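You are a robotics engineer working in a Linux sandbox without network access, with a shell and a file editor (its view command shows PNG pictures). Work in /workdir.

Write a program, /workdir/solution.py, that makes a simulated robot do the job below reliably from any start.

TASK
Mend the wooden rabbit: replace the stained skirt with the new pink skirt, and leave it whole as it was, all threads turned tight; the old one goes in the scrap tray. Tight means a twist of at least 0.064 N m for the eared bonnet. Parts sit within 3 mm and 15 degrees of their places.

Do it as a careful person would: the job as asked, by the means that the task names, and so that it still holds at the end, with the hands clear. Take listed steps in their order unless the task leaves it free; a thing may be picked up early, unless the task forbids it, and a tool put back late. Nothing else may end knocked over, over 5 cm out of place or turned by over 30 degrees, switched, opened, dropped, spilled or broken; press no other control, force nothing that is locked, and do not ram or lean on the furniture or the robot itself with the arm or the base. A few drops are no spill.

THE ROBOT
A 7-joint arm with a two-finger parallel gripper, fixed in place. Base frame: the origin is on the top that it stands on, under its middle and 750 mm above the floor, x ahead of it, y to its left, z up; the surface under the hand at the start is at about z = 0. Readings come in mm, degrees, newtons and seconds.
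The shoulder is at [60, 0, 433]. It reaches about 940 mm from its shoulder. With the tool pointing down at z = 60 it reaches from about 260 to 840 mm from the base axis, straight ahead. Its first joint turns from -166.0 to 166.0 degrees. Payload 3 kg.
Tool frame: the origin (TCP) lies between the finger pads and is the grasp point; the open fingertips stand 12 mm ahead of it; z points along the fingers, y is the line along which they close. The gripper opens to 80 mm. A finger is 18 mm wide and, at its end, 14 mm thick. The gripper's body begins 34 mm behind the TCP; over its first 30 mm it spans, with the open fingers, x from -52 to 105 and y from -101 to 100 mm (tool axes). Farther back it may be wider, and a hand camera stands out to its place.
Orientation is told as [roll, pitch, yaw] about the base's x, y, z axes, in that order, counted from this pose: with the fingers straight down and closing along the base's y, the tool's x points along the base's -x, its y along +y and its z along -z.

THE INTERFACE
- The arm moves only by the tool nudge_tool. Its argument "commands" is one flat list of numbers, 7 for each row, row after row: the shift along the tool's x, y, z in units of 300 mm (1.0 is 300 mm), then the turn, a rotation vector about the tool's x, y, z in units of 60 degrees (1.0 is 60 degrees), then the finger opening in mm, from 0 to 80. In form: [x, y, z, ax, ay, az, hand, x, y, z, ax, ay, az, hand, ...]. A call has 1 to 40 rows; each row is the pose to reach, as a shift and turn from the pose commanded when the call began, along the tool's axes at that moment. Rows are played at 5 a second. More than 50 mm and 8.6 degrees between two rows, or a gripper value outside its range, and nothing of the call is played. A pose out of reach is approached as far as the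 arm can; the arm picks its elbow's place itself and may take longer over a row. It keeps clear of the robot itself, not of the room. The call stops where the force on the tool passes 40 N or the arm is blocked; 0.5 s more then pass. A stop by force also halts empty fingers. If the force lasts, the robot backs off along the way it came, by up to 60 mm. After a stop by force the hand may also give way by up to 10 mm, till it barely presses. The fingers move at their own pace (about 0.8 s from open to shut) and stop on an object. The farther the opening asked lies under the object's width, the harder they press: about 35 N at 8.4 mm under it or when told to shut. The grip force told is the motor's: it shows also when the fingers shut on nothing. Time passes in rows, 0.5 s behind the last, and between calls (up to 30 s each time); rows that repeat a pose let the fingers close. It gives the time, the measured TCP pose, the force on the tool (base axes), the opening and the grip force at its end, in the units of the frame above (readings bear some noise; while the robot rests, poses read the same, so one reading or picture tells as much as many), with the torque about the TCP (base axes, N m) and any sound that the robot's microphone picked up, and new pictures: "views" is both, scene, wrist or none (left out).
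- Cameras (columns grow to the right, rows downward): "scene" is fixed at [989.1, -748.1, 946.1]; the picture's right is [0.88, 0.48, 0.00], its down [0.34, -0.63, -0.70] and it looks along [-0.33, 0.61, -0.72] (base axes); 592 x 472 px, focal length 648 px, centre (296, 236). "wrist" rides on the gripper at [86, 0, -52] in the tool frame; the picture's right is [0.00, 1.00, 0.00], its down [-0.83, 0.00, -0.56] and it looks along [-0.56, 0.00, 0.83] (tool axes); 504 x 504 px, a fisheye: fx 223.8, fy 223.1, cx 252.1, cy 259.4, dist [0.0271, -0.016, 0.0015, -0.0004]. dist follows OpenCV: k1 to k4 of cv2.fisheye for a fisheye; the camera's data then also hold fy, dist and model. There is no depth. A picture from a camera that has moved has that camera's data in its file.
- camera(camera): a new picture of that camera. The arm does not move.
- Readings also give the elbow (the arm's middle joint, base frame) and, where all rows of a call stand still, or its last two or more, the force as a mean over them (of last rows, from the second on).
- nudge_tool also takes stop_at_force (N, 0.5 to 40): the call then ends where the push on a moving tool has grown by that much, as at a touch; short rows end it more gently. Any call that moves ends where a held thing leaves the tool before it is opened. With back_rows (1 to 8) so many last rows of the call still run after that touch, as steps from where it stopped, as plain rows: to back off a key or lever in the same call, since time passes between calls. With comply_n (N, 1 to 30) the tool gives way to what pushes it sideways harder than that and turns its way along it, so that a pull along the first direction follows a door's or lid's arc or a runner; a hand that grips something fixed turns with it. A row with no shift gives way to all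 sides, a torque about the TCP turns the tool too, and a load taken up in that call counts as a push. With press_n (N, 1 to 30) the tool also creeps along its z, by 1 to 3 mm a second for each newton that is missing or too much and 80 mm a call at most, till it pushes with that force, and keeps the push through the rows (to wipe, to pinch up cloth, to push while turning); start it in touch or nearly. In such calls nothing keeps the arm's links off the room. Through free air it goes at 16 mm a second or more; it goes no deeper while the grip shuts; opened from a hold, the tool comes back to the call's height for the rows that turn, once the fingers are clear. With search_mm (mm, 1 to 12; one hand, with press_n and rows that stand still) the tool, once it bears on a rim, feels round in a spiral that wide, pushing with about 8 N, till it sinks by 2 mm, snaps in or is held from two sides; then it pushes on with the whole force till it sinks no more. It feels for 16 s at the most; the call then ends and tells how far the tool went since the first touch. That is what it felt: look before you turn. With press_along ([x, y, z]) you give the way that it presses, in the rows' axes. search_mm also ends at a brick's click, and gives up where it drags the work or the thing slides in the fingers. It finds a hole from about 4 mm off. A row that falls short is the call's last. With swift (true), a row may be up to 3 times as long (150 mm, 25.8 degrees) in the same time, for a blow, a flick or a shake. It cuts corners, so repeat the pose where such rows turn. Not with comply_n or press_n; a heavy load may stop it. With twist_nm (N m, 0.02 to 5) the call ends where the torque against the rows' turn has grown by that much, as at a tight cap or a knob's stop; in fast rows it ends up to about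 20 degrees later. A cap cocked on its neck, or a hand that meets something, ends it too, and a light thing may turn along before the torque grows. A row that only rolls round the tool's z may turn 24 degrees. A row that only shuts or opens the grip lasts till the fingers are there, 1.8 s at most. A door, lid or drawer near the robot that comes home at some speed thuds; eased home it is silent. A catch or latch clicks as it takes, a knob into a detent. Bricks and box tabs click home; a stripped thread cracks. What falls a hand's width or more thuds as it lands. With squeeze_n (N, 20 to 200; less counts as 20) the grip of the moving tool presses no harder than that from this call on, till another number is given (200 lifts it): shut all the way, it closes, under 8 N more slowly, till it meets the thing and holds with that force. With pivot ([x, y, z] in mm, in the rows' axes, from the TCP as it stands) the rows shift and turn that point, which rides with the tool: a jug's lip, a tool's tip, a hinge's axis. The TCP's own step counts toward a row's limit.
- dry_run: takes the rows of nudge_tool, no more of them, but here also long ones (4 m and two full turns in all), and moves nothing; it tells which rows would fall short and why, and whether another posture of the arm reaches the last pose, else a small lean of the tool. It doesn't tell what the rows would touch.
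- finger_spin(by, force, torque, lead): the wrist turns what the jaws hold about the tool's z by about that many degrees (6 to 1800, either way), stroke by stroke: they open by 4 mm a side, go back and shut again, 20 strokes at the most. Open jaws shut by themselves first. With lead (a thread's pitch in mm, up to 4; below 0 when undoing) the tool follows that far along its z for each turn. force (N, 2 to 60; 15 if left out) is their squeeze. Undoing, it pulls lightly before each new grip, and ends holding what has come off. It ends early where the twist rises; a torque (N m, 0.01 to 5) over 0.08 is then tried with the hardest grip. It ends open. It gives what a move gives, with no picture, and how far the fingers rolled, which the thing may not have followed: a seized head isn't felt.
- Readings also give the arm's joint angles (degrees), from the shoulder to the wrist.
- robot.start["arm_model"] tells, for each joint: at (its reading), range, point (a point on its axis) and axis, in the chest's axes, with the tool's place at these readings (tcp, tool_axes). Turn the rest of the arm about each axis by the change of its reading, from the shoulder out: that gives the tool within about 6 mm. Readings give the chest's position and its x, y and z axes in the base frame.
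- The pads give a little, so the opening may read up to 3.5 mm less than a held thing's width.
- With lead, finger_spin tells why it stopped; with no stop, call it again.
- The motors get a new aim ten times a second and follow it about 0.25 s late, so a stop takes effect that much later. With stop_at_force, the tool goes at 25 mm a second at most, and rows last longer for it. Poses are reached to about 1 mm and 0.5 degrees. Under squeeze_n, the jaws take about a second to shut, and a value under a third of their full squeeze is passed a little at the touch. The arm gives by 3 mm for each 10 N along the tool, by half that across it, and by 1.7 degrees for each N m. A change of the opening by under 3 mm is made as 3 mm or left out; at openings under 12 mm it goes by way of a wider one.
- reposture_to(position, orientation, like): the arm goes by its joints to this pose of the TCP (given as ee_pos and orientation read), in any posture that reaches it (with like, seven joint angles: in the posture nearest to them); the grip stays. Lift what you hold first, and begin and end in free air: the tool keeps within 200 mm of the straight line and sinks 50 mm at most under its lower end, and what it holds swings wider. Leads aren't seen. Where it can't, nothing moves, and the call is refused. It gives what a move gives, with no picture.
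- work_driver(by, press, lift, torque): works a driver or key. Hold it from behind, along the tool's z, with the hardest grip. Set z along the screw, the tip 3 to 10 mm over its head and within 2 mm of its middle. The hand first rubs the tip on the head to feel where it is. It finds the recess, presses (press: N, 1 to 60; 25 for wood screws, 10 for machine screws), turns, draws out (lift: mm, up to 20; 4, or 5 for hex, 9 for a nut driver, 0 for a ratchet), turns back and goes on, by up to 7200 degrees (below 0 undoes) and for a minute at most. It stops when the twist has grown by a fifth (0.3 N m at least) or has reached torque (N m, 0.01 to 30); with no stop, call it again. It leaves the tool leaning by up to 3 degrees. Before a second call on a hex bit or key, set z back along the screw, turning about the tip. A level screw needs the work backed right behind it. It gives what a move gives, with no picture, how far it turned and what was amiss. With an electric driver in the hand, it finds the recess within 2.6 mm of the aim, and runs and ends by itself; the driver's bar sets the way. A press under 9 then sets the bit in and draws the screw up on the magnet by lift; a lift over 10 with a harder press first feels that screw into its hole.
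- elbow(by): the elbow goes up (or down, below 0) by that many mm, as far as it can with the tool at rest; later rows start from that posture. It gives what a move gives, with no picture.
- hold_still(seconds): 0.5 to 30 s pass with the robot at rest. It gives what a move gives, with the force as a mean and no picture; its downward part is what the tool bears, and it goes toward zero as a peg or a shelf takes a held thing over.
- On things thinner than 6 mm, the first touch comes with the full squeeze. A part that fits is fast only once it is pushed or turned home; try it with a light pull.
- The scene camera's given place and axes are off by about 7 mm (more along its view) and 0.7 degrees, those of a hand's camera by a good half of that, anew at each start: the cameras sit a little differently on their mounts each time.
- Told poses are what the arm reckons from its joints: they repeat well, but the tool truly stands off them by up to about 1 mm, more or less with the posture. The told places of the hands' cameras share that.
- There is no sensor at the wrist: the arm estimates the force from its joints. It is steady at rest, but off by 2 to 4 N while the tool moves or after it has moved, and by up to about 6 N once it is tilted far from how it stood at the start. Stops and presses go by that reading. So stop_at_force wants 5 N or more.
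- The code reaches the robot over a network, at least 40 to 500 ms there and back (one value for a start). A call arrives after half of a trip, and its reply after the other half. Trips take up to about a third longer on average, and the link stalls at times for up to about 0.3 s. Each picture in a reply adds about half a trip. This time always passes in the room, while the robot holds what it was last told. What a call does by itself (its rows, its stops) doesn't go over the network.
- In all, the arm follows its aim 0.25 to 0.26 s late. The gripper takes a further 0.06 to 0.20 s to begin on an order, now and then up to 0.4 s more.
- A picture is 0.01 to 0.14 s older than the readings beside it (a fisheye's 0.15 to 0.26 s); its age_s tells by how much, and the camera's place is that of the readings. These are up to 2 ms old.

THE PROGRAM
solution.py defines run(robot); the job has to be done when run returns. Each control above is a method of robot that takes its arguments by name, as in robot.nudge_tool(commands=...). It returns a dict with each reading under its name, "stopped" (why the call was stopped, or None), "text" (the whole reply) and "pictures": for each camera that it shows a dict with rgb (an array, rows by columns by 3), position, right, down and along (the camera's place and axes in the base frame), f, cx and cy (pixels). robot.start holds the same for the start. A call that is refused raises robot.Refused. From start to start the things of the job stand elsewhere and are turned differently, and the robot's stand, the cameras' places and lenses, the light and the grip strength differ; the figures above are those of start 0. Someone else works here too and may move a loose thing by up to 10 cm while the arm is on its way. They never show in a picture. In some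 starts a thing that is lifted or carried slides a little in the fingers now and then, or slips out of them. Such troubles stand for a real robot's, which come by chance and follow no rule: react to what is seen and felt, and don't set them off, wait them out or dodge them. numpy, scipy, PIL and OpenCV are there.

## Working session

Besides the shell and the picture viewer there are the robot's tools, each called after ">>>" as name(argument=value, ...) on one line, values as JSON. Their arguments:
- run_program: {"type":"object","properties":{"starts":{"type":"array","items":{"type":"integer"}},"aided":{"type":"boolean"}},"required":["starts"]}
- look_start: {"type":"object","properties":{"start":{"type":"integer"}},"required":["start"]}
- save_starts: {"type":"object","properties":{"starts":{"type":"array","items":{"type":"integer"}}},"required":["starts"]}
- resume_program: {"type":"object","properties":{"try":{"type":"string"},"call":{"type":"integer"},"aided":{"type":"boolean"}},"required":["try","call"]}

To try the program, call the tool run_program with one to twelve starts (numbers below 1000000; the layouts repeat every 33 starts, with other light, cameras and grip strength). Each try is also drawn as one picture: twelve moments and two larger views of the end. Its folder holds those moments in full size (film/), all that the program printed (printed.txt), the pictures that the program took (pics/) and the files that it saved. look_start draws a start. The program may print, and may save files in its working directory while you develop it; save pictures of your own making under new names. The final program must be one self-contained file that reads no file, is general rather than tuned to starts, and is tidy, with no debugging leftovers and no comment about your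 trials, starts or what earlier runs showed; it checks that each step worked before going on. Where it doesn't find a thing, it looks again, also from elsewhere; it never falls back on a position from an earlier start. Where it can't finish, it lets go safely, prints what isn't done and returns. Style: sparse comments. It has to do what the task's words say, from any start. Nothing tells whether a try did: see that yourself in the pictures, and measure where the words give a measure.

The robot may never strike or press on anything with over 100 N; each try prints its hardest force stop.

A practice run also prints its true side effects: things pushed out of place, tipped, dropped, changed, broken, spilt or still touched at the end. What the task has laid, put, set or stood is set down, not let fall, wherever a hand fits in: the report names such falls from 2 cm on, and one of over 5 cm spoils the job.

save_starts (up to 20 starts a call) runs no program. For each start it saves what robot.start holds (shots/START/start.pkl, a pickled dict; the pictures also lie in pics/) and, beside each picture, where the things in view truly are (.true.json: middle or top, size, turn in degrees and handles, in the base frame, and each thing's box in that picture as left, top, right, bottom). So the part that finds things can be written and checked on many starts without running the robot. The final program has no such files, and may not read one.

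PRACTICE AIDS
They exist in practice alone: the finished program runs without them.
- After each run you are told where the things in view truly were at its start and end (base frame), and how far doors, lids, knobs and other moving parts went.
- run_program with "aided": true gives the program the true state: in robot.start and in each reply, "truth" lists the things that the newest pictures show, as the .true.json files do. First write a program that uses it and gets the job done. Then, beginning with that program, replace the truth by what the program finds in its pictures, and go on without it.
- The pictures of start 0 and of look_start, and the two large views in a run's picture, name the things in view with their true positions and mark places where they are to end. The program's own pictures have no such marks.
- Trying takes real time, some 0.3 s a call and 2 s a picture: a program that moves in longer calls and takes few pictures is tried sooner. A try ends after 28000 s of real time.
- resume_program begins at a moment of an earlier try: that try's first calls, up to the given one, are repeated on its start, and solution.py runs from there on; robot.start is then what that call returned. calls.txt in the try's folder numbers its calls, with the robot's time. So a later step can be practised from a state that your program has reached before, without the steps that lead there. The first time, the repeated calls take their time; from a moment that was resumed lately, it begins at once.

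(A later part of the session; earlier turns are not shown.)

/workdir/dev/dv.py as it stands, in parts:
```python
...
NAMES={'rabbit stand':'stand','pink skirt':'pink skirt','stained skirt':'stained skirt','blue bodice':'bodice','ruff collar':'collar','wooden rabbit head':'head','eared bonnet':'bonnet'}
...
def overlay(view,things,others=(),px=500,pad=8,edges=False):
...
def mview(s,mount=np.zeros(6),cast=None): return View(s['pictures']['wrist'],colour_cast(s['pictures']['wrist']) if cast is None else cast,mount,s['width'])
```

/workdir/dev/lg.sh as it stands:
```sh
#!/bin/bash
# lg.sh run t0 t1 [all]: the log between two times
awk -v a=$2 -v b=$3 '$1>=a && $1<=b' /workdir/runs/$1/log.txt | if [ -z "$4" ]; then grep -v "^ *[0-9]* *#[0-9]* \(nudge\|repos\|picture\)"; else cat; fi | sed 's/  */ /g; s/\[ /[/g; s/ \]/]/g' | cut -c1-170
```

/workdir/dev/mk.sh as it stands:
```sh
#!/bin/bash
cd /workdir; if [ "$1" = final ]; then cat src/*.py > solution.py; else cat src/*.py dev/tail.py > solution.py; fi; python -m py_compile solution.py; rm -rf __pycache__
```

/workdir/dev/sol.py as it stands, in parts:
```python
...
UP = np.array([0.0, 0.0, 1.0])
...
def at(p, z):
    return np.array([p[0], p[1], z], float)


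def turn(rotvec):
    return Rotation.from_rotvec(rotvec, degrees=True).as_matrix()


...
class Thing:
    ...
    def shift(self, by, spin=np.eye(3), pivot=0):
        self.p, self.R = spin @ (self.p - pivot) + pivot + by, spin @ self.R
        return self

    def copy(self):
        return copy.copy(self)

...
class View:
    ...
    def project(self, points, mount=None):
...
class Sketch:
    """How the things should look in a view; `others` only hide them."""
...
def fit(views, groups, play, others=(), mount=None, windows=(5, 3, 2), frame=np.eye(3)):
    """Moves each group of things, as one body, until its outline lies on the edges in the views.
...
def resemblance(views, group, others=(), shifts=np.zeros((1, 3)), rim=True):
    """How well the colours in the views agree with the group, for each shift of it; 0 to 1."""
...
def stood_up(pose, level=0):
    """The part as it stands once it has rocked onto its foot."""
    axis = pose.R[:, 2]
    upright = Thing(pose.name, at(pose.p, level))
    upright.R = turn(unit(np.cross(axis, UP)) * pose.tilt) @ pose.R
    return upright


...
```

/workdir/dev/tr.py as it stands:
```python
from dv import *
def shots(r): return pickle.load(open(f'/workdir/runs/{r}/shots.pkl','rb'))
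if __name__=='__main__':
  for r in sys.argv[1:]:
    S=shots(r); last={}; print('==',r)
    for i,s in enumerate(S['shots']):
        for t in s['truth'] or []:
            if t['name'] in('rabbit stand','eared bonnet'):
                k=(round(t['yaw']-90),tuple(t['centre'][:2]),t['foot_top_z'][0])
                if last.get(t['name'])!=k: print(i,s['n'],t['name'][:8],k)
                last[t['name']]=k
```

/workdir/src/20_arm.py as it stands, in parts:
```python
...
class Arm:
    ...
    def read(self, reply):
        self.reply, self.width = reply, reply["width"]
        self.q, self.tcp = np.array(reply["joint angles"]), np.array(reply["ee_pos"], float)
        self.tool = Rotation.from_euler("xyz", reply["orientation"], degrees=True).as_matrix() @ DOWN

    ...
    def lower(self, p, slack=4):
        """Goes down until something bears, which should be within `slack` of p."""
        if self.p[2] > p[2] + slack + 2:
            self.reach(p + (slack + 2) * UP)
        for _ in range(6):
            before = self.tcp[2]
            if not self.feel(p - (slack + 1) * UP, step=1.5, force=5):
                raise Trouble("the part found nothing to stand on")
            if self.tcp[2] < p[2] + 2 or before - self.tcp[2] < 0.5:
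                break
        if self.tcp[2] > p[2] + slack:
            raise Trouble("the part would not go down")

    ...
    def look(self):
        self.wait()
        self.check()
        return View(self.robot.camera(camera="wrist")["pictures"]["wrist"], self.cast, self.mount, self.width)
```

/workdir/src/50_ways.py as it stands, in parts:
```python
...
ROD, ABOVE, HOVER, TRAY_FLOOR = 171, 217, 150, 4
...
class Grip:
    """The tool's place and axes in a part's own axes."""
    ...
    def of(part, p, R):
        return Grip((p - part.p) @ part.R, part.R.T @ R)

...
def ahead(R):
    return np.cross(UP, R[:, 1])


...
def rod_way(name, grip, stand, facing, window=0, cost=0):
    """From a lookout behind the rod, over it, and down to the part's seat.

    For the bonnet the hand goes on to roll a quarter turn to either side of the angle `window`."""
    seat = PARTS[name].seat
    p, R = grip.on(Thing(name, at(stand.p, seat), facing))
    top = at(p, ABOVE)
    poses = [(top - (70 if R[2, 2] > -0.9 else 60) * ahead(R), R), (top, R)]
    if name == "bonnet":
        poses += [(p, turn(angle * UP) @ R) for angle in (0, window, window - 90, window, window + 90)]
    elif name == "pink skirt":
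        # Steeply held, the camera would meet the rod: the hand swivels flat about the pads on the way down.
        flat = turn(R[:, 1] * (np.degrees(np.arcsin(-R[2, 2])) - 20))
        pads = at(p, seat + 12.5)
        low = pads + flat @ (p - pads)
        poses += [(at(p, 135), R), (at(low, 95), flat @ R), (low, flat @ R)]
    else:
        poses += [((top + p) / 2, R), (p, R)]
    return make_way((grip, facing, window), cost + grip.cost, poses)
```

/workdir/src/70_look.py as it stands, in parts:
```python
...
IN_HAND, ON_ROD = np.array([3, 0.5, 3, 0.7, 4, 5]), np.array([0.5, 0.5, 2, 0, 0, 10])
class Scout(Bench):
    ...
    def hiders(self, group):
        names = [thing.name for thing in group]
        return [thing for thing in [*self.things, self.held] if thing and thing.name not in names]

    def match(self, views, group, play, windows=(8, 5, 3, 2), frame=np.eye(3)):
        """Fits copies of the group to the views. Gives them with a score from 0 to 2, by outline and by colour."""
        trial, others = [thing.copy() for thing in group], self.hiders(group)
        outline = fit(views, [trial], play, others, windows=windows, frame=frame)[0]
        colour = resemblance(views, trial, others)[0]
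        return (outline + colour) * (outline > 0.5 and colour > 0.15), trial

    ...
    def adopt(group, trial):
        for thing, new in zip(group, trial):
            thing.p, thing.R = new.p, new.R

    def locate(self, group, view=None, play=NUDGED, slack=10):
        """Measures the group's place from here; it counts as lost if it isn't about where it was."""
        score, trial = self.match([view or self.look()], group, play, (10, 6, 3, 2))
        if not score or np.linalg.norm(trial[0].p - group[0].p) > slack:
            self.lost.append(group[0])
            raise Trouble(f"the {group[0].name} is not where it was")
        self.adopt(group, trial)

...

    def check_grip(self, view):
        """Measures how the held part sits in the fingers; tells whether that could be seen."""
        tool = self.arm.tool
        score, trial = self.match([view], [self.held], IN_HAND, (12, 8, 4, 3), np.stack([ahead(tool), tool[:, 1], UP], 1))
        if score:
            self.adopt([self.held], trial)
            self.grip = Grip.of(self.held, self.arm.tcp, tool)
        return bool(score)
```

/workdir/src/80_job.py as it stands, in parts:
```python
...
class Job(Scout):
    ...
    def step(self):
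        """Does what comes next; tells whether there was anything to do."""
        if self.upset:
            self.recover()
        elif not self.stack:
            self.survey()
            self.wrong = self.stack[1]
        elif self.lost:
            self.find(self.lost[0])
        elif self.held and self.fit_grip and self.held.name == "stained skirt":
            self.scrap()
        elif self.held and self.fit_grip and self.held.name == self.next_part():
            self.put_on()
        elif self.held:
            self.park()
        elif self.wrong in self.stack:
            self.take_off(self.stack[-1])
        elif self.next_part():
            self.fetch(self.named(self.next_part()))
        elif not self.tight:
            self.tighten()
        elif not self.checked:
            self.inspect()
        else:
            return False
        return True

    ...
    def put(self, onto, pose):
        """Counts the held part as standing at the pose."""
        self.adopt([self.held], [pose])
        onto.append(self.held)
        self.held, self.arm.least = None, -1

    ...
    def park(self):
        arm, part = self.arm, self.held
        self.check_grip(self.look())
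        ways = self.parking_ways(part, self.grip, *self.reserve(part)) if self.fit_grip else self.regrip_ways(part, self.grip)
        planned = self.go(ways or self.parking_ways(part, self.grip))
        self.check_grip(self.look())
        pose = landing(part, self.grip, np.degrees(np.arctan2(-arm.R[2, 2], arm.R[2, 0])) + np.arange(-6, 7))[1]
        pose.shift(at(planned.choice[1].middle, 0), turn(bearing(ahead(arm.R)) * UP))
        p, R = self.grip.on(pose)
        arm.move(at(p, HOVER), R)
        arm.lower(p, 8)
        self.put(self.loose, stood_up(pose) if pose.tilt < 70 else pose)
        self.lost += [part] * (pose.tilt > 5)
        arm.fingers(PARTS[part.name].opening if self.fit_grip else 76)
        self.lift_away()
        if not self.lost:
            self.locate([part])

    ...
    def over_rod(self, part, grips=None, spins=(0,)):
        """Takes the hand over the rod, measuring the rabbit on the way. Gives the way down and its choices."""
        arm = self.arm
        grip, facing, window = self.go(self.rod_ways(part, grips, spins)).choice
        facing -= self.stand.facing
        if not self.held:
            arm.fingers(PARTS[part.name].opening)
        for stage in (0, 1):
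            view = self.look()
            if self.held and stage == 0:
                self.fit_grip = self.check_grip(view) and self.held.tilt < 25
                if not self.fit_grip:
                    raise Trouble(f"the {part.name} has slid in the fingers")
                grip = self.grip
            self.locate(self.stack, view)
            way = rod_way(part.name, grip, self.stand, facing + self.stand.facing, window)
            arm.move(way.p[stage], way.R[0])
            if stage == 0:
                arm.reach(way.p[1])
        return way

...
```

```bash
cd /workdir; dev/lg.sh 025_start1 520 1300 | grep -v "went way\|search\|RECOVER" | cut -c1-140 | awk '$1>640' | grep -v "match[13] 1.[456].*stand at" | head -90
```

```text
 641 FIND stand held pink skirt cpu 58
 653 PUT_ON held pink skirt cpu 59
 654 match1 1.39 mv [-1.1 0.8 -0.] pink skirt at [719 -60 366] err [-0.9 0.6 0.9] f 25 df 8 tilt 64/64
 661 match1 1.52 mv [-0.9 0. -0.1] pink skirt at [690 -122 192] err [-0.4 -1.2 -0.6] f -205 df 9 tilt 0/0
 667 match1 0.00 mv [0. 0. 0.] stand at [719 -58 0] err [-0.3 -0.5 0.] f 0 df 0 tilt 0/0
 667 TROUBLE in put_on Trouble('the stand is not where it was')
 668 FIND stand held pink skirt cpu 59
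 681 PUT_ON held pink skirt cpu 60
 682 match1 1.41 mv [-0.5 -0.3 -0.] pink skirt at [719 -60 366] err [-1.4 0.2 1.] f 25 df 7 tilt 64/64
 689 match1 1.52 mv [-0.4 0.1 -0.5] pink skirt at [691 -122 192] err [0.1 -1.9 -0.6] f -205 df 8 tilt 0/0
 695 match1 0.00 mv [0. 0. 0.] stand at [719 -59 0] err [-0. -0.6 0.] f 0 df -0 tilt 0/0
 695 TROUBLE in put_on Trouble('the stand is not where it was')
 696 FIND stand held pink skirt cpu 61
 708 PUT_ON held pink skirt cpu 62
 710 match1 1.43 mv [-0.2 -0.4 0.] pink skirt at [719 -60 365] err [-1.3 0.5 0.5] f 24 df 7 tilt 64/63
 717 match1 1.50 mv [-0.6 0.1 -0.3] pink skirt at [692 -123 192] err [0. -1.7 -0.2] f -204 df 6 tilt 0/0
 723 match1 0.00 mv [0. 0. 0.] stand at [719 -59 0] err [-0.4 -0.5 0.] f 0 df -0 tilt 0/0
 723 TROUBLE in put_on Trouble('the stand is not where it was')
 724 FIND stand held pink skirt cpu 62
 736 PUT_ON held pink skirt cpu 63
 738 match1 1.39 mv [-0.2 -0.5 0.1] pink skirt at [719 -60 365] err [-1.1 0.6 0.6] f 25 df 6 tilt 64/64
 745 match1 1.54 mv [-0.5 -0.2 -0.9] pink skirt at [695 -124 191] err [-0.2 -1.6 -0.8] f -202 df 6 tilt 0/0
 750 match1 0.00 mv [0. 0. 0.] stand at [719 -58 0] err [-0. -0.5 0.] f 0 df 0 tilt 0/0
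 750 TROUBLE in put_on Trouble('the stand is not where it was')
 752 FIND stand held pink skirt cpu 64
 764 PUT_ON held pink skirt cpu 65
 766 match1 1.38 mv [-0.2 -0.5 -0.1] pink skirt at [719 -59 366] err [-1.3 0.1 0.8] f 25 df 5 tilt 63/64
 773 match1 1.35 mv [-0. -1.5 -2.5] pink skirt at [696 -125 190] err [0.6 -1.2 1.7] f -204 df 7 tilt 2/4
 778 match1 0.00 mv [0. 0. 0.] stand at [719 -59 0] err [-0.2 -0.8 0.] f 0 df -0 tilt 0/0
 778 TROUBLE in put_on Trouble('the stand is not where it was')
 780 FIND stand held pink skirt cpu 65
 782 TROUBLE in find Slip('the part slipped in the fingers')
 784 FIND stand cpu 66
 796 FIND pink skirt cpu 67
 808 SEATED pink skirt cpu 68
 808 match3 0.00 mv [-0. -0.1 0.4] pink skirt at [719 -58 22] err [78.6 180.2 22.4] f -201 df 6 tilt 0/0
 821 LYING pink skirt cpu 68
 821 match3 1.55 mv [-0.5 1.7 0.3] pink skirt at [640 -238 0] err [-0.1 -0.3 0.4] f -201 df -163 tilt 0/0
 821 match3 0.00 mv [1.5 -1.4 -3.1] pink skirt at [633 -230 47] err [-7.5 5.5 46.9] f -201 df 26 tilt 173/0
 821 match3 0.00 mv [1.1 -3.6 -3.5] pink skirt at [626 -210 25] err [-1.1 7. 24.5] f -201 df 143 tilt 78/0
 821 match3 0.00 mv [0.1 -1.3 0.9] pink skirt at [650 -204 29] err [7.5 8.7 28.9] f -201 df 88 tilt 85/0
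 821 match3 0.00 mv [5.1 -0.5 -2.1] pink skirt at [625 -232 31] err [5.7 -4.6 31.4] f -201 df -8 tilt 113/0
 821 match3 0.00 mv [-0.3 0.6 -2.2] pink skirt at [609 -237 26] err [-6.3 0.6 25.8] f -201 df -156 tilt 79/0
 821 match3 0.00 mv [2.1 -0.9 -3.] pink skirt at [618 -260 25] err [-1.7 -7.4 25.] f -201 df -126 tilt 83/0
 821 match3 0.00 mv [2.4 1.2 -0.6] pink skirt at [634 -256 33] err [3.9 3. 32.8] f -201 df 79 tilt 110/0
 821 match3 1.55 mv [0.1 0. 0.] pink skirt at [640 -238 0] err [-0. -0.3 0.] f -201 df -163 tilt 0/0
 821 FETCH pink skirt cpu 70
 829 match1 1.61 mv [-0.4 0.3 -0.] pink skirt at [640 -238 0] err [-0.4 0. -0.] f -201 df -163 tilt 0/0
 834 match1 1.66 mv [-0.5 -0. 0.] pink skirt at [639 -238 0] err [-0.9 0. -0.] f -201 df -163 tilt 0/0
 845 PUT_ON held pink skirt cpu 70
 846 match1 1.53 mv [-0.4 -0.6 -1.1] pink skirt at [639 -238 127] err [-0.4 0.1 -1.] f -201 df -163 tilt 1/0
 853 match1 1.57 mv [-0.5 -1.2 -0.1] pink skirt at [699 -126 194] err [0.1 -1.3 -0.1] f -47 df -162 tilt 0/1
 859 match1 0.00 mv [0. 0. 0.] stand at [719 -58 0] err [0. -0.4 0.] f 0 df -1 tilt 0/0
 859 TROUBLE in put_on Trouble('the stand is not where it was')
 860 FIND stand held pink skirt cpu 71
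 865 TROUBLE in find Slip('the part slipped in the fingers')
 868 FIND stand cpu 71
 876 FIND pink skirt cpu 72
 888 SEATED pink skirt cpu 73
 888 match3 0.00 mv [0.1 -0. 0.7] pink skirt at [719 -58 23] err [84.1 19.3 22.8] f 89 df -89 tilt 0/0
 900 LYING pink skirt cpu 74
 900 match3 1.54 mv [-0.5 -1.2 0.8] pink skirt at [635 -77 1] err [-0.6 -0.1 0.9] f 89 df -82 tilt 0/0
 900 match3 0.00 mv [-4.4 4.3 -2.4] pink skirt at [622 -78 48] err [-8.1 -6.1 47.7] f 89 df 99 tilt 163/0
 900 match3 0.00 mv [3.7 1.1 -2.7] pink skirt at [647 -92 31] err [-2.3 3.6 30.8] f 89 df -142 tilt 107/0
 900 match3 0.00 mv [0.9 2.5 -3.3] pink skirt at [614 -98 25] err [-9.1 1. 24.7] f 89 df 14 tilt 89/0
 900 match3 0.00 mv [3.5 2.7 -1.7] pink skirt at [632 -104 26] err [-5.4 -2.5 26.3] f 89 df -113 tilt 91/0
 900 match3 0.00 mv [2.6 -2.1 -0.3] pink skirt at [649 -90 33] err [-5.8 0.5 33.1] f 89 df -124 tilt 107/0
 900 match3 0.00 mv [-0.6 0.3 -3.3] pink skirt at [640 -61 30] err [-5.7 -6.4 30.2] f 89 df -5 tilt 101/0
 900 match3 0.00 mv [-0.6 -0.1 0.2] pink skirt at [631 -42 28] err [-3.2 10. 28.2] f 89 df 168 tilt 85/0
 900 match3 1.50 mv [-0.1 0.2 0.] pink skirt at [634 -77 0] err [-0.7 0.1 0.] f 89 df -74 tilt 0/0
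 900 FETCH pink skirt cpu 76
 907 match1 1.52 mv [0.3 0.2 0.] pink skirt at [635 -77 0] err [-0.4 0.3 0.] f 89 df -75 tilt 0/0
 913 match1 1.31 mv [1.3 0.4 0.] pink skirt at [636 -76 0] err [1. 0.8 0.] f 89 df -74 tilt 0/0
 923 PARK held pink skirt cpu 77
 924 match1 1.12 mv [-3.8 -1.8 2.4] pink skirt at [631 -78 131] err [-1. -1. 3.] f 89 df -75 tilt 1/0
 928 match1 1.08 mv [0.4 -0.2 0.4] pink skirt at [649 -192 131] err [-1.2 -0.4 3.3] f 74 df -74 tilt 0/1
 945 match1 1.52 mv [2.7 0.5 0.] pink skirt at [652 -191 0] err [-0.2 -0.3 0.] f 74 df -74 tilt 0/0
 945 FETCH pink skirt cpu 79
 950 match1 1.62 mv [-0.3 -0.4 -0.] pink skirt at [652 -192 0] err [-0.4 -0.7 -0.] f 74 df -75 tilt 0/0
 956 match1 1.67 mv [-0.2 -0.2 -0.] pink skirt at [651 -192 0] err [-0.6 -0.9 -0.] f 74 df -75 tilt 0/0
 967 PUT_ON held pink skirt cpu 79
 968 match1 1.64 mv [-0. -0.1 -0.8] pink skirt at [651 -192 128] err [0.4 -1.3 -0.6] f 74 df -75 tilt 1/0
 970 match1 1.58 mv [-0.1 -0.1 -0.2] pink skirt at [699 -125 194] err [0.2 -1.1 -0.7] f 73 df -74 tilt 1/0
 976 match1 0.00 mv [0. 0. 0.] stand at [719 -58 0] err [-0.4 -0.4 0.] f 0 df -1 tilt 0/0
 976 TROUBLE in put_on Trouble('the stand is not where it was')
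 978 FIND stand held pink skirt cpu 80
 990 PUT_ON held pink skirt cpu 81
 991 match1 1.45 mv [-0.3 -0.6 -0.1] pink skirt at [721 -63 364] err [-0.7 0.6 1.] f -60 df -81 tilt 56/57
 998 match1 1.62 mv [-0.6 0.1 -0.1] pink skirt at [699 -125 194] err [0.3 -1.6 0.1] f 73 df -72 tilt 0/1
 1004 match1 0.00 mv [0. 0. 0.] stand at [719 -58 0] err [-0.3 -0.1 0.] f 0 df -0 tilt 0/0
```

```bash
cd /workdir; dev/lg.sh 025_start1 1090 1300 all | grep -v "picture\|search" | cut -c1-150 | head -100
```

```text
 1090 FIND stand held pink skirt cpu 86
 1091 #731 repos 0 [643.0, -188.7, 336.1] F [-1.8, 1.5, -2.6] Tz -0.07 w 54.7 [-23 17 -3 113 45 56 66] 
 1091 went way 7 of 517 cost -4.0 heading 60 dip 55 dq [-1 0 1 0 0 0 0]
 1095 #734 repos 0 [637.1, -41.0, 315.4] F [-0.4, 0.0, -2.1] Tz 0.08 w 54.7 [-13 21 6 105 8 70 15] 
 1097 #735 repos 0 [647.3, 38.4, 340.3] F [0.2, 0.5, 0.1] Tz 0.06 w 54.7 [-7 25 20 98 -30 82 -36] 
 1097 went way 309 of 517 cost -6.0 heading -120 dip 60 dq [1 0 -1 0 1 0 -1]
 1100 #738 repos 0 [730.9, -80.1, 375.9] F [-0.4, 0.7, -0.4] Tz 0.02 w 54.7 [-35 29 35 92 -18 65 -116] 
 1100 went way 266 of 517 cost -4.8 heading -60 dip 90 dq [2 -1 -3 0 1 -1 -1]
 1102 match3 1.54 mv [1.1 -0.9 0.] stand at [719 -58 0] err [-0.2 0.4 0.] f 0 df -1 tilt 0/0
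 1102 PUT_ON held pink skirt cpu 87
 1103 match1 1.48 mv [-0.2 -0.4 -0.1] pink skirt at [719 -60 368] err [-1. 0.1 0.7] f -63 df -81 tilt 69/69
 1106 #743 repos 0 [686.0, -76.0, 271.2] F [-0.7, 1.7, -1.8] Tz 0.14 w 54.7 [-34 36 21 96 25 69 -39] 
 1109 #744 repos 0 [692.6, -121.6, 217.2] F [-2.8, 1.8, -2.9] Tz -0.14 w 54.7 [-33 44 8 99 69 73 38] 
 1109 went way 0 of 20 cost 1.2 heading 69 dip 21 dq [-1 0 1 0 -1 0 0]
 1110 match1 1.61 mv [-0.6 -0.2 -0.3] pink skirt at [693 -123 192] err [-0.2 -1.7 -0.5] f 63 df -64 tilt 0/1
 1110 match1 1.42 mv [-2. -5.1 0.] stand at [717 -63 0] err [-2.1 -4.7 0.] f 0 df -1 tilt 0/0
 1111 #747 nudge 1 [690.8, -127.1, 216.8] F [-2.3, 2.1, -2.8] Tz -0.11 w 54.7 [-33 44 8 99 69 73 39] 
 1115 #748 nudge 14 f7 [716.7, -61.3, 216.5] F [-2.3, 0.8, -1.9] Tz -0.06 w 54.7 [-29 44 11 100 73 67 39] 
 1116 match1 0.00 mv [0. 0. 0.] stand at [717 -63 0] err [-2.1 -4.7 0.] f 0 df -1 tilt 0/0
 1116 TROUBLE in put_on Trouble('the stand is not where it was')
 1116 RECOVER held pink skirt cpu 88
 1118 FIND stand held pink skirt cpu 88
 1119 #752 repos 0 [641.2, -193.2, 335.6] F [-1.5, 2.9, -3.0] Tz 0.0 w 54.4 [-23 18 -4 113 45 57 66] 
 1119 went way 7 of 522 cost -4.0 heading 60 dip 55 dq [0 0 0 0 0 0 0]
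 1123 #755 repos 0 [634.1, -45.5, 314.4] F [-0.2, 0.6, -1.0] Tz 0.09 w 53.7 [-15 21 8 106 8 70 15] 
 1125 #756 repos 0 [646.2, 34.1, 340.0] F [0.2, 0.5, 0.2] Tz 0.01 w 53.7 [-6 25 19 99 -30 82 -36] 
 1125 went way 309 of 522 cost -6.0 heading -120 dip 60 dq [3 0 -3 0 1 0 -1]
 1128 #759 repos 0 [728.5, -83.7, 376.2] F [0.1, -0.2, -0.9] Tz 0.16 w 53.7 [-37 29 36 92 -19 64 -116] 
 1128 went way 266 of 522 cost -4.8 heading -60 dip 90 dq [1 -1 -1 0 1 -1 -1]
 1130 match3 1.54 mv [0.8 0.3 0.] stand at [719 -57 0] err [-0.3 0.6 0.] f 0 df -1 tilt 0/0
 1130 PUT_ON held pink skirt cpu 89
 1131 match1 1.40 mv [-0.3 1.7 -0.7] pink skirt at [717 -62 367] err [-1.2 -0.2 1.4] f -67 df -82 tilt 69/69
 1135 #764 repos 0 [685.2, -77.4, 271.2] F [-1.0, 1.3, -1.2] Tz 0.05 w 46.2 [-34 36 21 96 26 69 -41] 
 1138 #765 repos 0 [693.4, -121.8, 216.9] F [-2.1, 0.9, -3.7] Tz -0.09 w 45.9 [-33 44 8 99 69 73 34] 
 1138 went way 0 of 20 cost 1.1 heading 70 dip 21 dq [-1 0 1 0 0 0 0]
 1139 match1 0.00 mv [-0.8 -0.8 -4.8] pink skirt at [694 -124 186] err [0.2 -1.3 11.] f 66 df -66 tilt 0/8
 1139 TROUBLE in put_on Trouble('the pink skirt has slid in the fingers')
 1139 RECOVER held pink skirt cpu 89
 1140 PARK held pink skirt cpu 89
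 1142 match1 0.00 mv [-1.1 -1.3 -5.2] pink skirt at [694 -125 186] err [-0.1 -1.5 10.5] f 66 df -66 tilt 1/8
 1145 #771 repos 0 [571.3, -177.1, 108.9] F [-0.3, 1.2, 0.3] Tz 0.08 w 41.8 [-22 44 -1 102 14 64 13] 
 1147 #772 repos 0 [569.5, -279.8, 115.6] F [1.2, -2.0, 0.8] Tz -0.02 w 41.8 [-11 44 -9 105 -42 54 -8] 
 1149 #773 repos 0 [651.7, -282.7, 149.8] F [-0.1, -2.4, 0.0] Tz 0.17 w 41.8 [-1 45 -17 108 -98 45 -28] 
 1149 went way 0 of 2 cost 4.8 heading -75 dip 25 dq [0 0 -1 0 0 0 0]
 1150 match1 0.00 mv [0.1 -0.9 0.2] pink skirt at [652 -281 124] err [-1.8 -3.4 22.9] f -78 df -69 tilt 7/8
 1151 #776 nudge 1 [651.7, -282.6, 149.8] F [-0.2, -2.2, 0.2] Tz 0.17 w 41.8 [-1 45 -17 108 -98 45 -28] 
 1156 #777 nudge 23 f7 [651.0, -282.4, 45.1] F [0.2, -2.0, 2.0] Tz -0.01 w 41.1 [-2 60 -16 98 -99 46 -21] stopped in row 23: FSTOP
 1158 #778 nudge 2 f7 [651.1, -282.3, 45.2] F [0.7, -1.9, 1.3] Tz -0.03 w 41.1 [-2 60 -16 98 -99 46 -22] stopped in row 2: FSTOP
 1158 TROUBLE in park Trouble("something is in the hand's way")
 1158 RECOVER held pink skirt cpu 91
 1167 #780 nudge 35 f9 [650.8, -283.1, 216.9] F [0.1, -1.8, -1.7] Tz 0.13 w 39.4 [1 36 -19 113 -96 44 -34] 
 1167 PARK held pink skirt cpu 91
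 1168 match1 0.00 mv [0.7 -3.3 0.6] pink skirt at [651 -284 191] err [-1.2 -4.5 23.3] f -75 df -73 tilt 6/2
 1170 #783 repos 0 [651.7, -282.9, 150.4] F [-1.1, -2.1, -0.9] Tz 0.11 w 39.4 [-5 44 -12 108 -100 48 -29] 
 1170 went way 0 of 2 cost 2.2 heading -75 dip 25 dq [0 0 0 0 0 0 0]
 1171 match1 0.00 mv [0.7 -3.3 0.2] pink skirt at [652 -283 124] err [-0.8 -4.1 23.3] f -75 df -71 tilt 6/2
 1172 #786 nudge 1 [651.0, -282.2, 149.8] F [-0.8, -2.5, -0.9] Tz 0.14 w 39.4 [-5 44 -12 109 -100 47 -28] 
 1177 #787 nudge 23 f7 [651.5, -282.0, 47.9] F [0.0, -2.4, 2.0] Tz 0.16 w 39.4 [-5 59 -11 99 -102 48 -22] stopped in row 23: FSTOP
 1178 #788 nudge 2 f7 [651.6, -281.8, 47.9] F [0.1, -1.9, 2.5] Tz 0.15 w 39.4 [-5 59 -11 99 -102 48 -22] stopped in row 2: FSTOP
 1178 TROUBLE in park Trouble("something is in the hand's way")
 1178 RECOVER held pink skirt cpu 92
 1187 #790 nudge 34 f9 [651.5, -281.0, 216.9] F [0.4, -2.1, -1.3] Tz -0.06 w 39.4 [-3 35 -14 113 -98 46 -34] 
 1187 PARK held pink skirt cpu 92
 1188 match1 0.00 mv [0.9 -3.8 0.2] pink skirt at [652 -282 191] err [-0.5 -3.8 21.7] f -75 df -72 tilt 7/0
 1192 #793 repos 0 [600.4, -224.9, 142.6] F [0.4, -0.5, -0.3] Tz 0.04 w 39.4 [-11 37 -6 112 -36 44 -26] 
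 1194 #794 repos 0 [628.7, -143.9, 120.4] F [-1.3, 1.1, -0.5] Tz 0.05 w 39.1 [-19 40 1 110 24 42 -18] 
 1196 #795 repos 0 [697.2, -128.1, 144.7] F [-2.9, -0.2, -3.0] Tz -0.05 w 39.1 [-26 42 9 108 86 39 -11] 
 1199 #796 repos 0 [734.0, -179.0, 164.5] F [-1.9, -0.5, -2.1] Tz 0.18 w 33.3 [-32 44 15 106 147 37 -2] 
 1200 #797 repos 0 [695.5, -190.2, 150.3] F [-1.3, -1.4, -1.9] Tz 0.19 w 33.3 [-35 42 16 112 152 36 3] 
 1200 went way 1 of 2 cost 9.8 heading -0 dip 25 dq [2 -1 -2 0 0 1 1]
 1201 match1 0.00 mv [3.4 -0.1 5.2] pink skirt at [696 -190 129] err [5.6 -2.1 37.2] f -5 df -68 tilt 6/2
 1202 #800 nudge 1 [694.8, -189.1, 150.1] F [-2.0, -1.2, -2.2] Tz 0.23 w 33.3 [-36 42 16 112 152 36 4] 
 1206 #801 nudge 23 f7 [694.8, -189.1, 57.4] F [-2.8, -1.6, -2.2] Tz 0.38 w 33.3 [-34 55 14 105 152 42 0] stopped in row 21: FSTOP
 1208 #802 nudge 4 f7 [694.6, -189.1, 57.4] F [-2.5, -1.9, -2.1] Tz 0.43 w 33.3 [-34 55 14 105 152 42 0] stopped in row 2: FSTOP
 1208 TROUBLE in park Trouble("something is in the hand's way")
 1208 RECOVER held pink skirt cpu 94
 1216 #804 nudge 32 f9 [694.4, -188.6, 217.2] F [-3.3, -2.3, -2.9] Tz 0.37 w 33.3 [-36 33 18 115 150 31 8] 
 1216 PARK held pink skirt cpu 94
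 1217 match1 0.00 mv [-0. 0. 6.1] pink skirt at [692 -188 197] err [3.6 -2.7 37.8] f -5 df -67 tilt 7/0
 1219 #807 repos 0 [695.0, -189.3, 149.8] F [-2.7, -2.1, -1.8] Tz 0.41 w 33.0 [-36 42 16 112 152 36 3] 
 1219 went way 1 of 2 cost 7.1 heading -0 dip 25 dq [2 0 -2 0 0 1 1]
 1220 match1 0.00 mv [4.4 -0.1 5.6] pink skirt at [697 -189 129] err [5.4 -2.6 37.3] f -5 df -68 tilt 7/0
 1221 #810 nudge 1 [695.9, -190.2, 149.7] F [-2.6, -1.7, -1.7] Tz 0.32 w 33.0 [-36 42 16 112 152 36 3] 
 1226 #811 nudge 23 f7 [695.3, -190.9, 57.6] F [-2.7, -1.3, -1.2] Tz 0.26 w 33.0 [-34 55 13 105 152 42 0] stopped in row 21: FSTOP
 1227 #812 nudge 4 f7 [694.9, -190.4, 57.6] F [-2.4, -2.1, -0.8] Tz 0.44 w 33.0 [-33 55 13 105 152 42 0] stopped in row 2: FSTOP
 1227 TROUBLE in park Trouble("something is in the hand's way")
 1227 RECOVER held pink skirt cpu 95
 1236 #814 nudge 32 f9 [695.0, -190.4, 216.8] F [-2.2, -1.6, -2.2] Tz 0.24 w 33.0 [-35 33 17 115 150 32 8] 
 1236 PARK held pink skirt cpu 95
 1237 match1 0.00 mv [4.1 0. 5.] pink skirt at [696 -190 195] err [5.8 -2.5 36.5] f -5 df -64 tilt 7/0
 1239 #817 repos 0 [695.0, -185.8, 216.5] F [-2.6, -2.0, -2.5] Tz 0.29 w 0.0 [-35 33 17 114 145 29 9] the held thing left the tool; the commanded pose
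 1239 TROUBLE in park Slip('the part slipped in the fingers')
 1239 GIVE_UP held pink skirt cpu 96
 1239 RECOVER held pink skirt cpu 96
 1242 #819 nudge 1 [695.0, -185.9, 216.4] F [-2.8, -2.0, -2.5] Tz 0.3 w 66.3 [-35 33 17 114 145 29 9] 
 1242 END cpu 96
```

```bash
cd /workdir; cat dev/dv.py; cat dev/lib.py | head -40; grep -n "picture" runs/025_start1/log.txt | awk '($2>205 && $2<225) || ($2>1105 && $2<1220)' | cut -c1-60 | tr '\n' ';'
```

```text
import sys; sys.path.insert(0,'/workdir/dev')
from lib import *
from vz import load,out,tile
np.set_printoptions(precision=2,suppress=True,linewidth=170)
NAMES={'rabbit stand':'stand','pink skirt':'pink skirt','stained skirt':'stained skirt','blue bodice':'bodice','ruff collar':'collar','wooden rabbit head':'head','eared bonnet':'bonnet'}
def tthings(truth):
    T={}
    for t in truth:
        n=NAMES.get(t['name'])
        if n:
            f=t['yaw']-90; off={'bodice':4.0,'head':3.7}.get(n,0)
            T[n]=Thing(n,at(np.array(t['centre'])-off*ray(f),t['foot_top_z'][0]),f); T[n].tilt=t['tilt']
    return T
def rabbit(p,f):
    return [Thing(n,at(p,z),f) for n,z in [('stand',0),('stained skirt',22),('bodice',72),('collar',110),('head',120),('bonnet',161)]]
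def overlay(view,things,others=(),px=500,pad=8,edges=False):
    sk=Sketch(view,things,others,size=260); pl,n,o=sk.outline()
    c=view.project(np.vstack([t.cage() for t in things])); lo=c.min(0)-pad; hi=c.max(0)+pad
    lo=np.maximum(lo,0);hi=np.minimum(hi,view.rgb.shape[1::-1]); hi=np.maximum(hi,lo+5)
    k=px/(hi-lo).max()
    im=cv2.warpAffine(np.ascontiguousarray(view.picture['rgb'][:,:,::-1]),np.array([[k,0,-k*lo[0]],[0,k,-k*lo[1]]]),tuple(((hi-lo)*k).astype(int)),flags=cv2.INTER_CUBIC)
    for u in (view.project(pl)-lo)*k:
        x,y=np.round(u).astype(int)
        if 0<=x<im.shape[1] and 0<=y<im.shape[0]: im[y,x]=(0,255,255) if (x+y)%4<2 else (0,0,255)
    return im
def mview(s,mount=np.zeros(6),cast=None): return View(s['pictures']['wrist'],colour_cast(s['pictures']['wrist']) if cast is None else cast,mount,s['width'])
import glob,pickle,json,time,sys
_src=''.join(open(f).read() for f in sorted(glob.glob('/workdir/src/*.py')))
open('/workdir/dev/sol.py','w').write(_src)
sys.path.insert(0,'/workdir/dev')
from sol import *
import sol
def start(s): return pickle.load(open(f'/workdir/shots/{s}/start.pkl','rb'))
def true0(s):
    T={}
    for c in ['scene','wrist']:
        for t in json.load(open(f'/workdir/shots/{s}/pics/000_{c}.true.json'))['things']: T.setdefault(t['name'],t)
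    return T
126:  207     #111 picture 19;134:  212     #114 picture 20;138:  217     #118 picture 21;142:  223     #122 picture 22;965: 1110     #746 picture 178;970: 1116     #750 picture 179;977: 1120     #754 picture 180;981: 1126     #758 picture 181;984: 1130     #761 picture 182;988: 1131     #763 picture 183;993: 1139     #767 picture 184;998: 1142     #770 picture 185;1004: 1150     #775 picture 186;1013: 1168     #782 picture 187;1017: 1171     #785 picture 188;1026: 1188     #792 picture 189;1034: 1201     #799 picture 190;1043: 1217     #806 picture 191;
```

```bash
cd /workdir/dev; cat vz.py | head -30; sed -i 's/; T\[n\].tilt=t\[.tilt.\]//' dv.py; cat > a1.py <<'E'
from tr import *
S=shots('025_start1')['shots']
def crop(i,c,half=60,px=330):
    s=S[i]; v=mview(s,s['mount'],s['cast']); u=v.project(np.array(c,float)); k=px/2/half
    return cv2.warpAffine(np.ascontiguousarray(v.picture['rgb'][:,:,::-1]),np.array([[k,0,px/2-k*u[0]],[0,k,px/2-k*u[1]]]),(px,px),flags=cv2.INTER_CUBIC)
ims=[crop(i,(727,44,20),35) for i in (20,21,22)]
ims+=[cv2.resize(S[i]['pictures']['wrist']['rgb'][:,:,::-1],(330,330)) for i in (178,184,186,190,183,179)]
cv2.imwrite('/workdir/dev/o.png',np.vstack([np.hstack(ims[i:i+3]) for i in (0,3,6)]))
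print([t for t in S[21]['truth'] if 'head' in t['name']])
E
python a1.py
```

```text
import numpy as np, cv2, pickle, json, sys
sys.path.insert(0,'/workdir/dev')
def proj(pic,X):
    d=np.asarray(X,float)-pic['position']
    x=d@pic['right']; y=d@pic['down']; z=d@pic['along']
    if pic.get('model')=='fisheye':
        r=np.hypot(x,y)+1e-9; t=np.arctan2(r,z); k=pic['dist']
        td=t*(1+k[0]*t**2+k[1]*t**4+k[2]*t**6+k[3]*t**8)
        return np.stack([pic['cx']+pic['f']*td*x/r,pic['cy']+pic['fy']*td*y/r],-1)
    return np.stack([pic['cx']+pic['f']*x/z,pic['cy']+pic['f']*y/z],-1)
def plane(pic,o,u,v,ur,vr,s=4,grid=10):
    U,V=np.meshgrid(np.arange(ur[0],ur[1],1/s),np.arange(vr[1],vr[0],-1/s))
    X=np.asarray(o)+U[...,None]*np.asarray(u)+V[...,None]*np.asarray(v)
    m=proj(pic,X).astype(np.float32)
    im=cv2.remap(np.ascontiguousarray(pic['rgb'][:,:,::-1]),m[...,0],m[...,1],cv2.INTER_CUBIC)
    if grid:
        ov=im.copy()
        for a in range(int(np.ceil(ur[0]/grid))*grid,int(ur[1]),grid):
            x=int((a-ur[0])*s); cv2.line(ov,(x,0),(x,im.shape[0]),(0,255,255) if a==0 else (255,255,255),1)
        for a in range(int(np.ceil(vr[0]/grid))*grid,int(vr[1]),grid):
            y=int((vr[1]-a)*s); cv2.line(ov,(0,y),(im.shape[1],y),(255,255,255),1)
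        im=cv2.addWeighted(im,0.75,ov,0.25,0)
        for a in range(int(np.ceil(vr[0]/grid))*grid,int(vr[1]),grid):
            cv2.putText(im,str(a),(0,int((vr[1]-a)*s)),0,0.35,(0,255,0),1)
        for a in range(int(np.ceil(ur[0]/grid))*grid,int(ur[1]),grid*2):
            cv2.putText(im,str(a),(int((a-ur[0])*s),10),0,0.35,(0,255,0),1)
    return im
def side(pic,c,ur=(-45,45),vr=(0,235),s=4):
    d=np.array([c[0],c[1],0])-pic['position']; d[2]=0; d/=np.linalg.norm(d)
    return plane(pic,[c[0],c[1],0],[d[1],-d[0],0],[0,0,1],ur,vr,s)
[{'name': 'wooden rabbit head', 'centre': [727.0, 44.0, 20.0], 'size': [45.0, 52.0, 40.0], 'yaw': -160.0, 'tilt': 97, 'foot_top_z': [-16.0, 56.0]}]
```

View /workdir/dev/o.png

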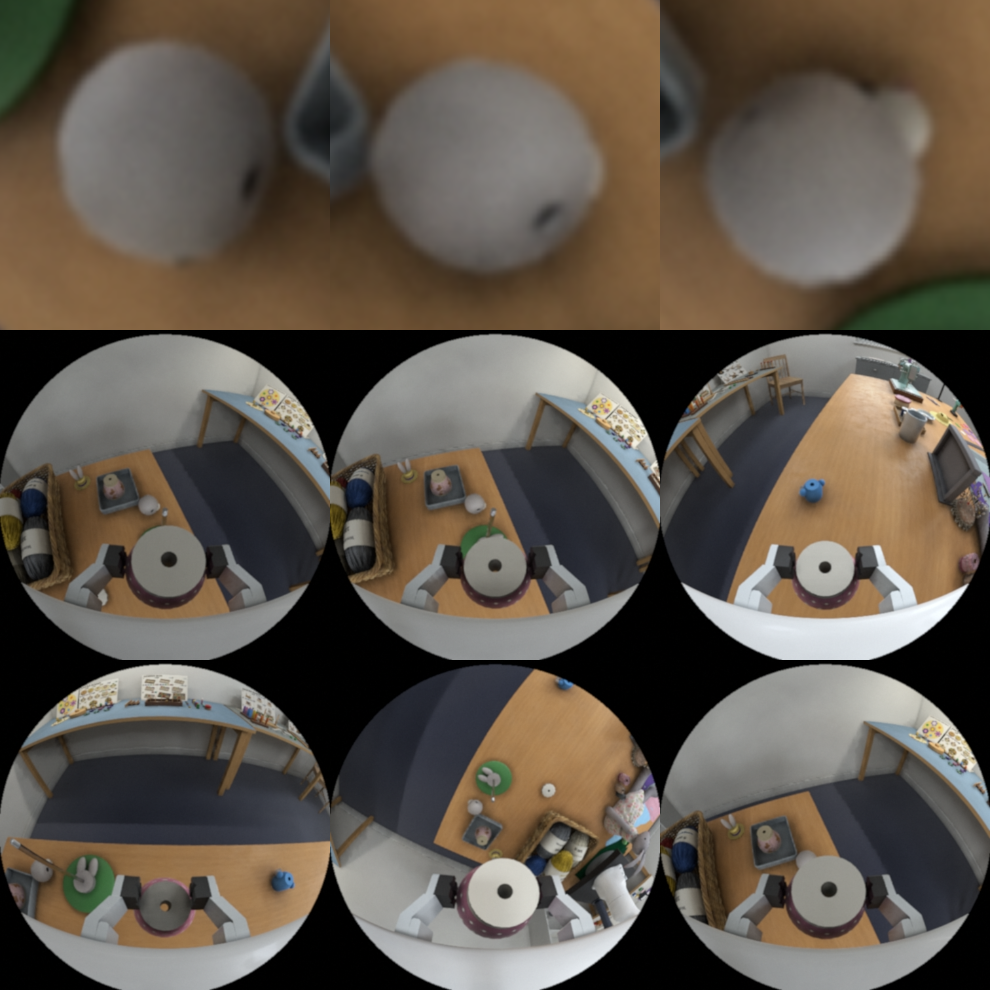

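```bash
cd /workdir; python - <<'E'
def sub(f,a,b):
    s=open(f).read(); assert a in s,(f,a); open(f,'w').write(s.replace(a,b))
sub('src/20_arm.py','''which should be within `slack` of p."""''','''which should be no more than `slack` over p."""''')
sub('src/20_arm.py','p - (slack + 1) * UP','p - 20 * UP')
sub('src/70_look.py','''        """Measures the group's place from here; it counts as lost if it isn't about where it was."""
        score, trial = self.match([view or self.look()], group, play, (10, 6, 3, 2))
''','''        """Measures the group's place unless it is hidden; it counts as lost if it isn't about where it was."""
        view = view or self.look()
        sketch = Sketch(view, group, self.hiders(group), size=50)
        if (sketch.mine & sketch.open).sum() < 0.25 * Sketch(view, group, size=50).mine.sum():
            return
        score, trial = self.match([view], group, play, (10, 6, 3, 2))
''')
s=open('src/70_look.py').read()
a=s.index('    def check_grip')
s=s[:a]+'''    def check_grip(self, view):
        """Measures how the held part sits in the fingers, where it may slide and swivel. Tells whether it was seen."""
        tcp, tool = self.arm.tcp, self.arm.tool

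        def trial(slide, swivel):
            part = self.held.copy().shift(-slide * UP, turn(swivel * tool[:, 1]), tcp)
            score, pose = self.match([view], [part], IN_HAND, (12, 8, 4, 3), np.stack([ahead(tool), tool[:, 1], UP], 1))
            return score - 0.1 * bool(slide or swivel), pose

        score, pose = trial(0, 0)
        if score < 1.3:
            score, pose = max((trial(*slip) for slip in product((0, 8, 17, 27, 38), (0, -22, 22))), key=lambda m: m[0])
        if score > 0:
            self.adopt([self.held], pose)
            self.grip = Grip.of(self.held, tcp, tool)
        return score > 0
'''
open('src/70_look.py','w').write(s)
sub('src/50_ways.py','    top = at(p, ABOVE)\n','    top = at(p, max(ABOVE, p[2] - seat + ROD + 7))\n')
sub('src/80_job.py','''            if self.held and stage == 0:
''','''            if self.held:
''')
sub('src/80_job.py','''        self.check_grip(self.look())
        pose = landing''','''        seen = self.check_grip(self.look())
        pose = landing''')
sub('src/80_job.py','''        arm.lower(p, 8)
        self.put(self.loose, stood_up(pose) if''','''        arm.lower(p, 8 if seen else 45)
        self.put(self.loose, stood_up(pose) if''')
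E
dev/mk.sh; cd dev; cat > a2.py <<'E'
from tr import *
from types import SimpleNamespace as NS
D=shots('025_start1'); S=D['shots']
def th(t):
    x=Thing(t[0],t[1]); x.R=t[2]; return x
def scout(s):
    sc=Scout.__new__(Scout); sc.stack=[th(t) for t in s['stack']]; sc.loose=[th(t) for t in s['loose']]
    sc.arm=NS(tcp=s['p'],tool=s['R'],width=s['width']); sc.held=s['held'] and th(s['held']); sc.grip=s['grip'] and Grip(*s['grip'])
    if sc.held:
        sc.held.R=s['R']@sc.grip.R.T; sc.held.p=s['p']-sc.held.R@sc.grip.p
    return sc
if __name__=='__main__':
  for i in [178,183,184,185,186,187,188,189,190,191]+[i for i,s in enumerate(S) if s['held'] and s['held'][0]=='stained skirt']:
    s=S[i]; sc=scout(s); v=mview(s,s['mount'],s['cast']); p0=sc.held.p.copy(); t0=time.time()
    r=sc.check_grip(v); t=[t for t in s['truth'] if NAMES.get(t['name'])==sc.held.name][0]
    sk=Sketch(v,sc.stack,sc.hiders(sc.stack),size=50)
    print(i,sc.held.name,r,'moved',sc.held.p-p0,'err',sc.held.middle-t['centre'],'tilt %.0f/%.0f'%(sc.held.tilt,t['tilt']),'%.1fs'%(time.time()-t0),'stand shown %.2f'%((sk.mine&sk.open).sum()/max(Sketch(v,sc.stack,size=50).mine.sum(),1)))
E
python a2.py
```

```text
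178 pink skirt True moved [-0.6  -0.21 -0.34] err [-0.21 -1.71 -0.54] tilt 0/1 0.1s stand shown 0.07
183 pink skirt True moved [-0.33  1.73 -0.72] err [-1.2  -0.22  1.41] tilt 69/69 0.1s stand shown 1.00
184 pink skirt True moved [ -2.36  -4.71 -12.46] err [-1.58 -2.36 -0.89] tilt 6/8 0.9s stand shown 0.30
185 pink skirt True moved [ -2.38  -4.84 -12.46] err [-1.58 -2.42 -0.89] tilt 7/8 0.9s stand shown 0.30
186 pink skirt True moved [ -2.86   5.18 -19.51] err [-1.09  0.67 -2.16] tilt 9/8 0.7s stand shown 0.00
187 pink skirt True moved [  1.11   0.6  -23.21] err [ 0.35 -0.63 -1.59] tilt 3/2 0.7s stand shown 0.00
188 pink skirt True moved [  1.01   0.81 -23.55] err [ 1.05 -0.35 -2.52] tilt 3/2 0.7s stand shown 0.00
189 pink skirt True moved [  1.05   0.6  -23.96] err [ 0.9   0.43 -2.54] tilt 3/0 0.7s stand shown 0.00
190 pink skirt False moved [0. 0. 0.] err [ 4.61 -2.06 30.77] tilt 7/2 0.7s stand shown 0.72
191 pink skirt False moved [0. 0. 0.] err [ 4.21 -2.75 30.55] tilt 8/0 0.7s stand shown 0.39
35 stained skirt True moved [-0.19 -0.73 -0.47] err [ 0.08 -1.3  -0.37] tilt 0/0 0.1s stand shown 0.04
36 stained skirt True moved [ 2.06 -0.49 -1.26] err [ 1.65  0.02 -0.7 ] tilt 37/37 0.1s stand shown 0.18
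37 stained skirt True moved [ 1.95 -0.69 -1.39] err [1.1  0.03 0.02] tilt 37/37 0.1s stand shown 0.18
38 stained skirt False moved [0. 0. 0.] err [-4.45  1.15 -0.97] tilt 35/12 0.9s stand shown 0.18
39 stained skirt False moved [0. 0. 0.] err [-3.17 -3.33 -0.86] tilt 35/12 0.9s stand shown 0.96
40 stained skirt False moved [0. 0. 0.] err [-3.46 -3.94 -0.66] tilt 35/12 0.9s stand shown 0.97
41 stained skirt False moved [0. 0. 0.] err [-3.34 -3.56 -0.97] tilt 35/12 0.9s stand shown 1.00
42 stained skirt False moved [0. 0. 0.] err [ 5.36 -1.34 -0.57] tilt 35/12 0.9s stand shown 0.95
43 stained skirt False moved [0. 0. 0.] err [ 4.85 -0.66 -0.66] tilt 35/11 0.9s stand shown 0.96
```

```bash
cd /workdir/dev; cat > a3.py <<'E'
from a2 import *
ims=[]
for i in (38,40,190):
    s=S[i]; sc=scout(s); v=mview(s,s['mount'],s['cast']); tcp,tool=s['p'],s['R']; res=[]
    for slide,sw in product((0,8,17,27,38),(0,-22,22)):
        t=[sc.held.copy().shift(-slide*UP,turn(sw*tool[:,1]),tcp)]
        o=fit([v],[t],IN_HAND,sc.hiders(t),windows=(12,8,4,3),frame=np.stack([ahead(tool), tool[:, 1], UP], 1))[0]
        res.append((o,resemblance([v],t,sc.hiders(t))[0],slide,sw,t))
    res.sort(key=lambda r:-r[0])
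    for r in res[:4]: print(i,'%.2f %.2f'%r[:2],r[2:4],'tilt %.0f'%r[4][0].tilt)
    ims.append(overlay(v,res[0][4],px=400,pad=25))
cv2.imwrite('o.png',np.hstack([cv2.copyMakeBorder(m,0,400-m.shape[0],0,4,0) for m in ims]))
E
python a3.py
```

```text
38 0.40 0.54 (0, 22) tilt 22
38 0.39 0.56 (8, 22) tilt 21
38 0.23 0.38 (0, 0) tilt 44
38 0.16 0.37 (17, 22) tilt 22
40 0.41 0.46 (0, 22) tilt 22
40 0.41 0.44 (8, 22) tilt 21
40 0.24 0.29 (0, 0) tilt 44
40 0.23 0.27 (17, 22) tilt 26
190 0.47 0.25 (38, 22) tilt 15
190 0.32 0.23 (38, 0) tilt 7
190 0.25 0.25 (27, 0) tilt 7
190 0.25 0.23 (17, 22) tilt 19
```

View /workdir/dev/o.png

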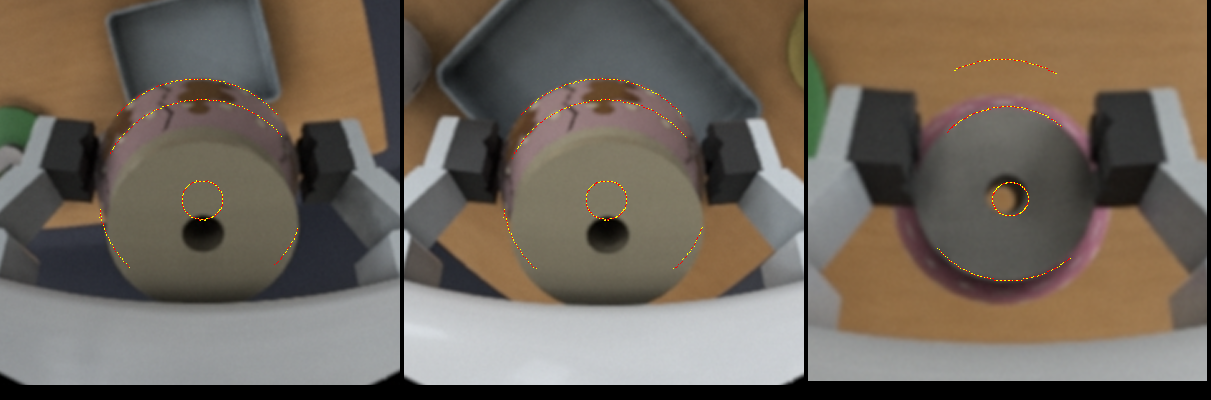

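```bash
cd /workdir; sed -i 's/product((0, 8, 17, 27, 38), (0, -22, 22))/product((0, 8, 17, 27, 38), range(-40, 41, 10))/' src/70_look.py; dev/mk.sh; cd dev; python a2.py | tail -14
```

```text
187 pink skirt True moved [  1.08   1.05 -23.32] err [ 0.33 -0.43 -1.71] tilt 3/2 1.9s stand shown 0.00
188 pink skirt True moved [  0.71   1.01 -23.62] err [ 0.88 -0.27 -2.58] tilt 2/2 1.9s stand shown 0.00
189 pink skirt True moved [  0.83   0.67 -24.01] err [ 0.78  0.46 -2.58] tilt 3/0 1.9s stand shown 0.00
190 pink skirt True moved [ 12.4   -1.24 -30.18] err [ 6.33 -1.02 -0.93] tilt 21/2 1.9s stand shown 0.72
191 pink skirt True moved [ 16.2   -2.32 -16.56] err [ 6.34 -1.83 10.88] tilt 30/0 2.0s stand shown 0.39
35 stained skirt True moved [-0.19 -0.73 -0.47] err [ 0.08 -1.3  -0.37] tilt 0/0 0.1s stand shown 0.04
36 stained skirt True moved [ 2.06 -0.49 -1.26] err [ 1.65  0.02 -0.7 ] tilt 37/37 0.1s stand shown 0.18
37 stained skirt True moved [ 1.95 -0.69 -1.39] err [1.1  0.03 0.02] tilt 37/37 0.1s stand shown 0.18
38 stained skirt True moved [-3.63  0.76 -3.14] err [ 1.2  -0.43 -0.01] tilt 11/12 2.5s stand shown 0.18
39 stained skirt True moved [-2.92 -3.08 -3.53] err [ 0.54  0.71 -0.29] tilt 11/12 2.5s stand shown 0.96
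40 stained skirt True moved [-2.93 -3.03 -3.89] err [ 0.22  0.22 -0.44] tilt 11/12 2.6s stand shown 0.97
41 stained skirt True moved [-3.11 -2.78 -3.85] err [ 0.16  0.88 -0.69] tilt 11/12 2.5s stand shown 1.00
42 stained skirt True moved [ 3.53 -1.47 -3.67] err [-0.71 -0.74 -0.09] tilt 11/12 2.6s stand shown 0.95
43 stained skirt True moved [ 3.57 -1.53 -3.71] err [-1.07 -0.22 -0.29] tilt 11/11 2.7s stand shown 0.96
```

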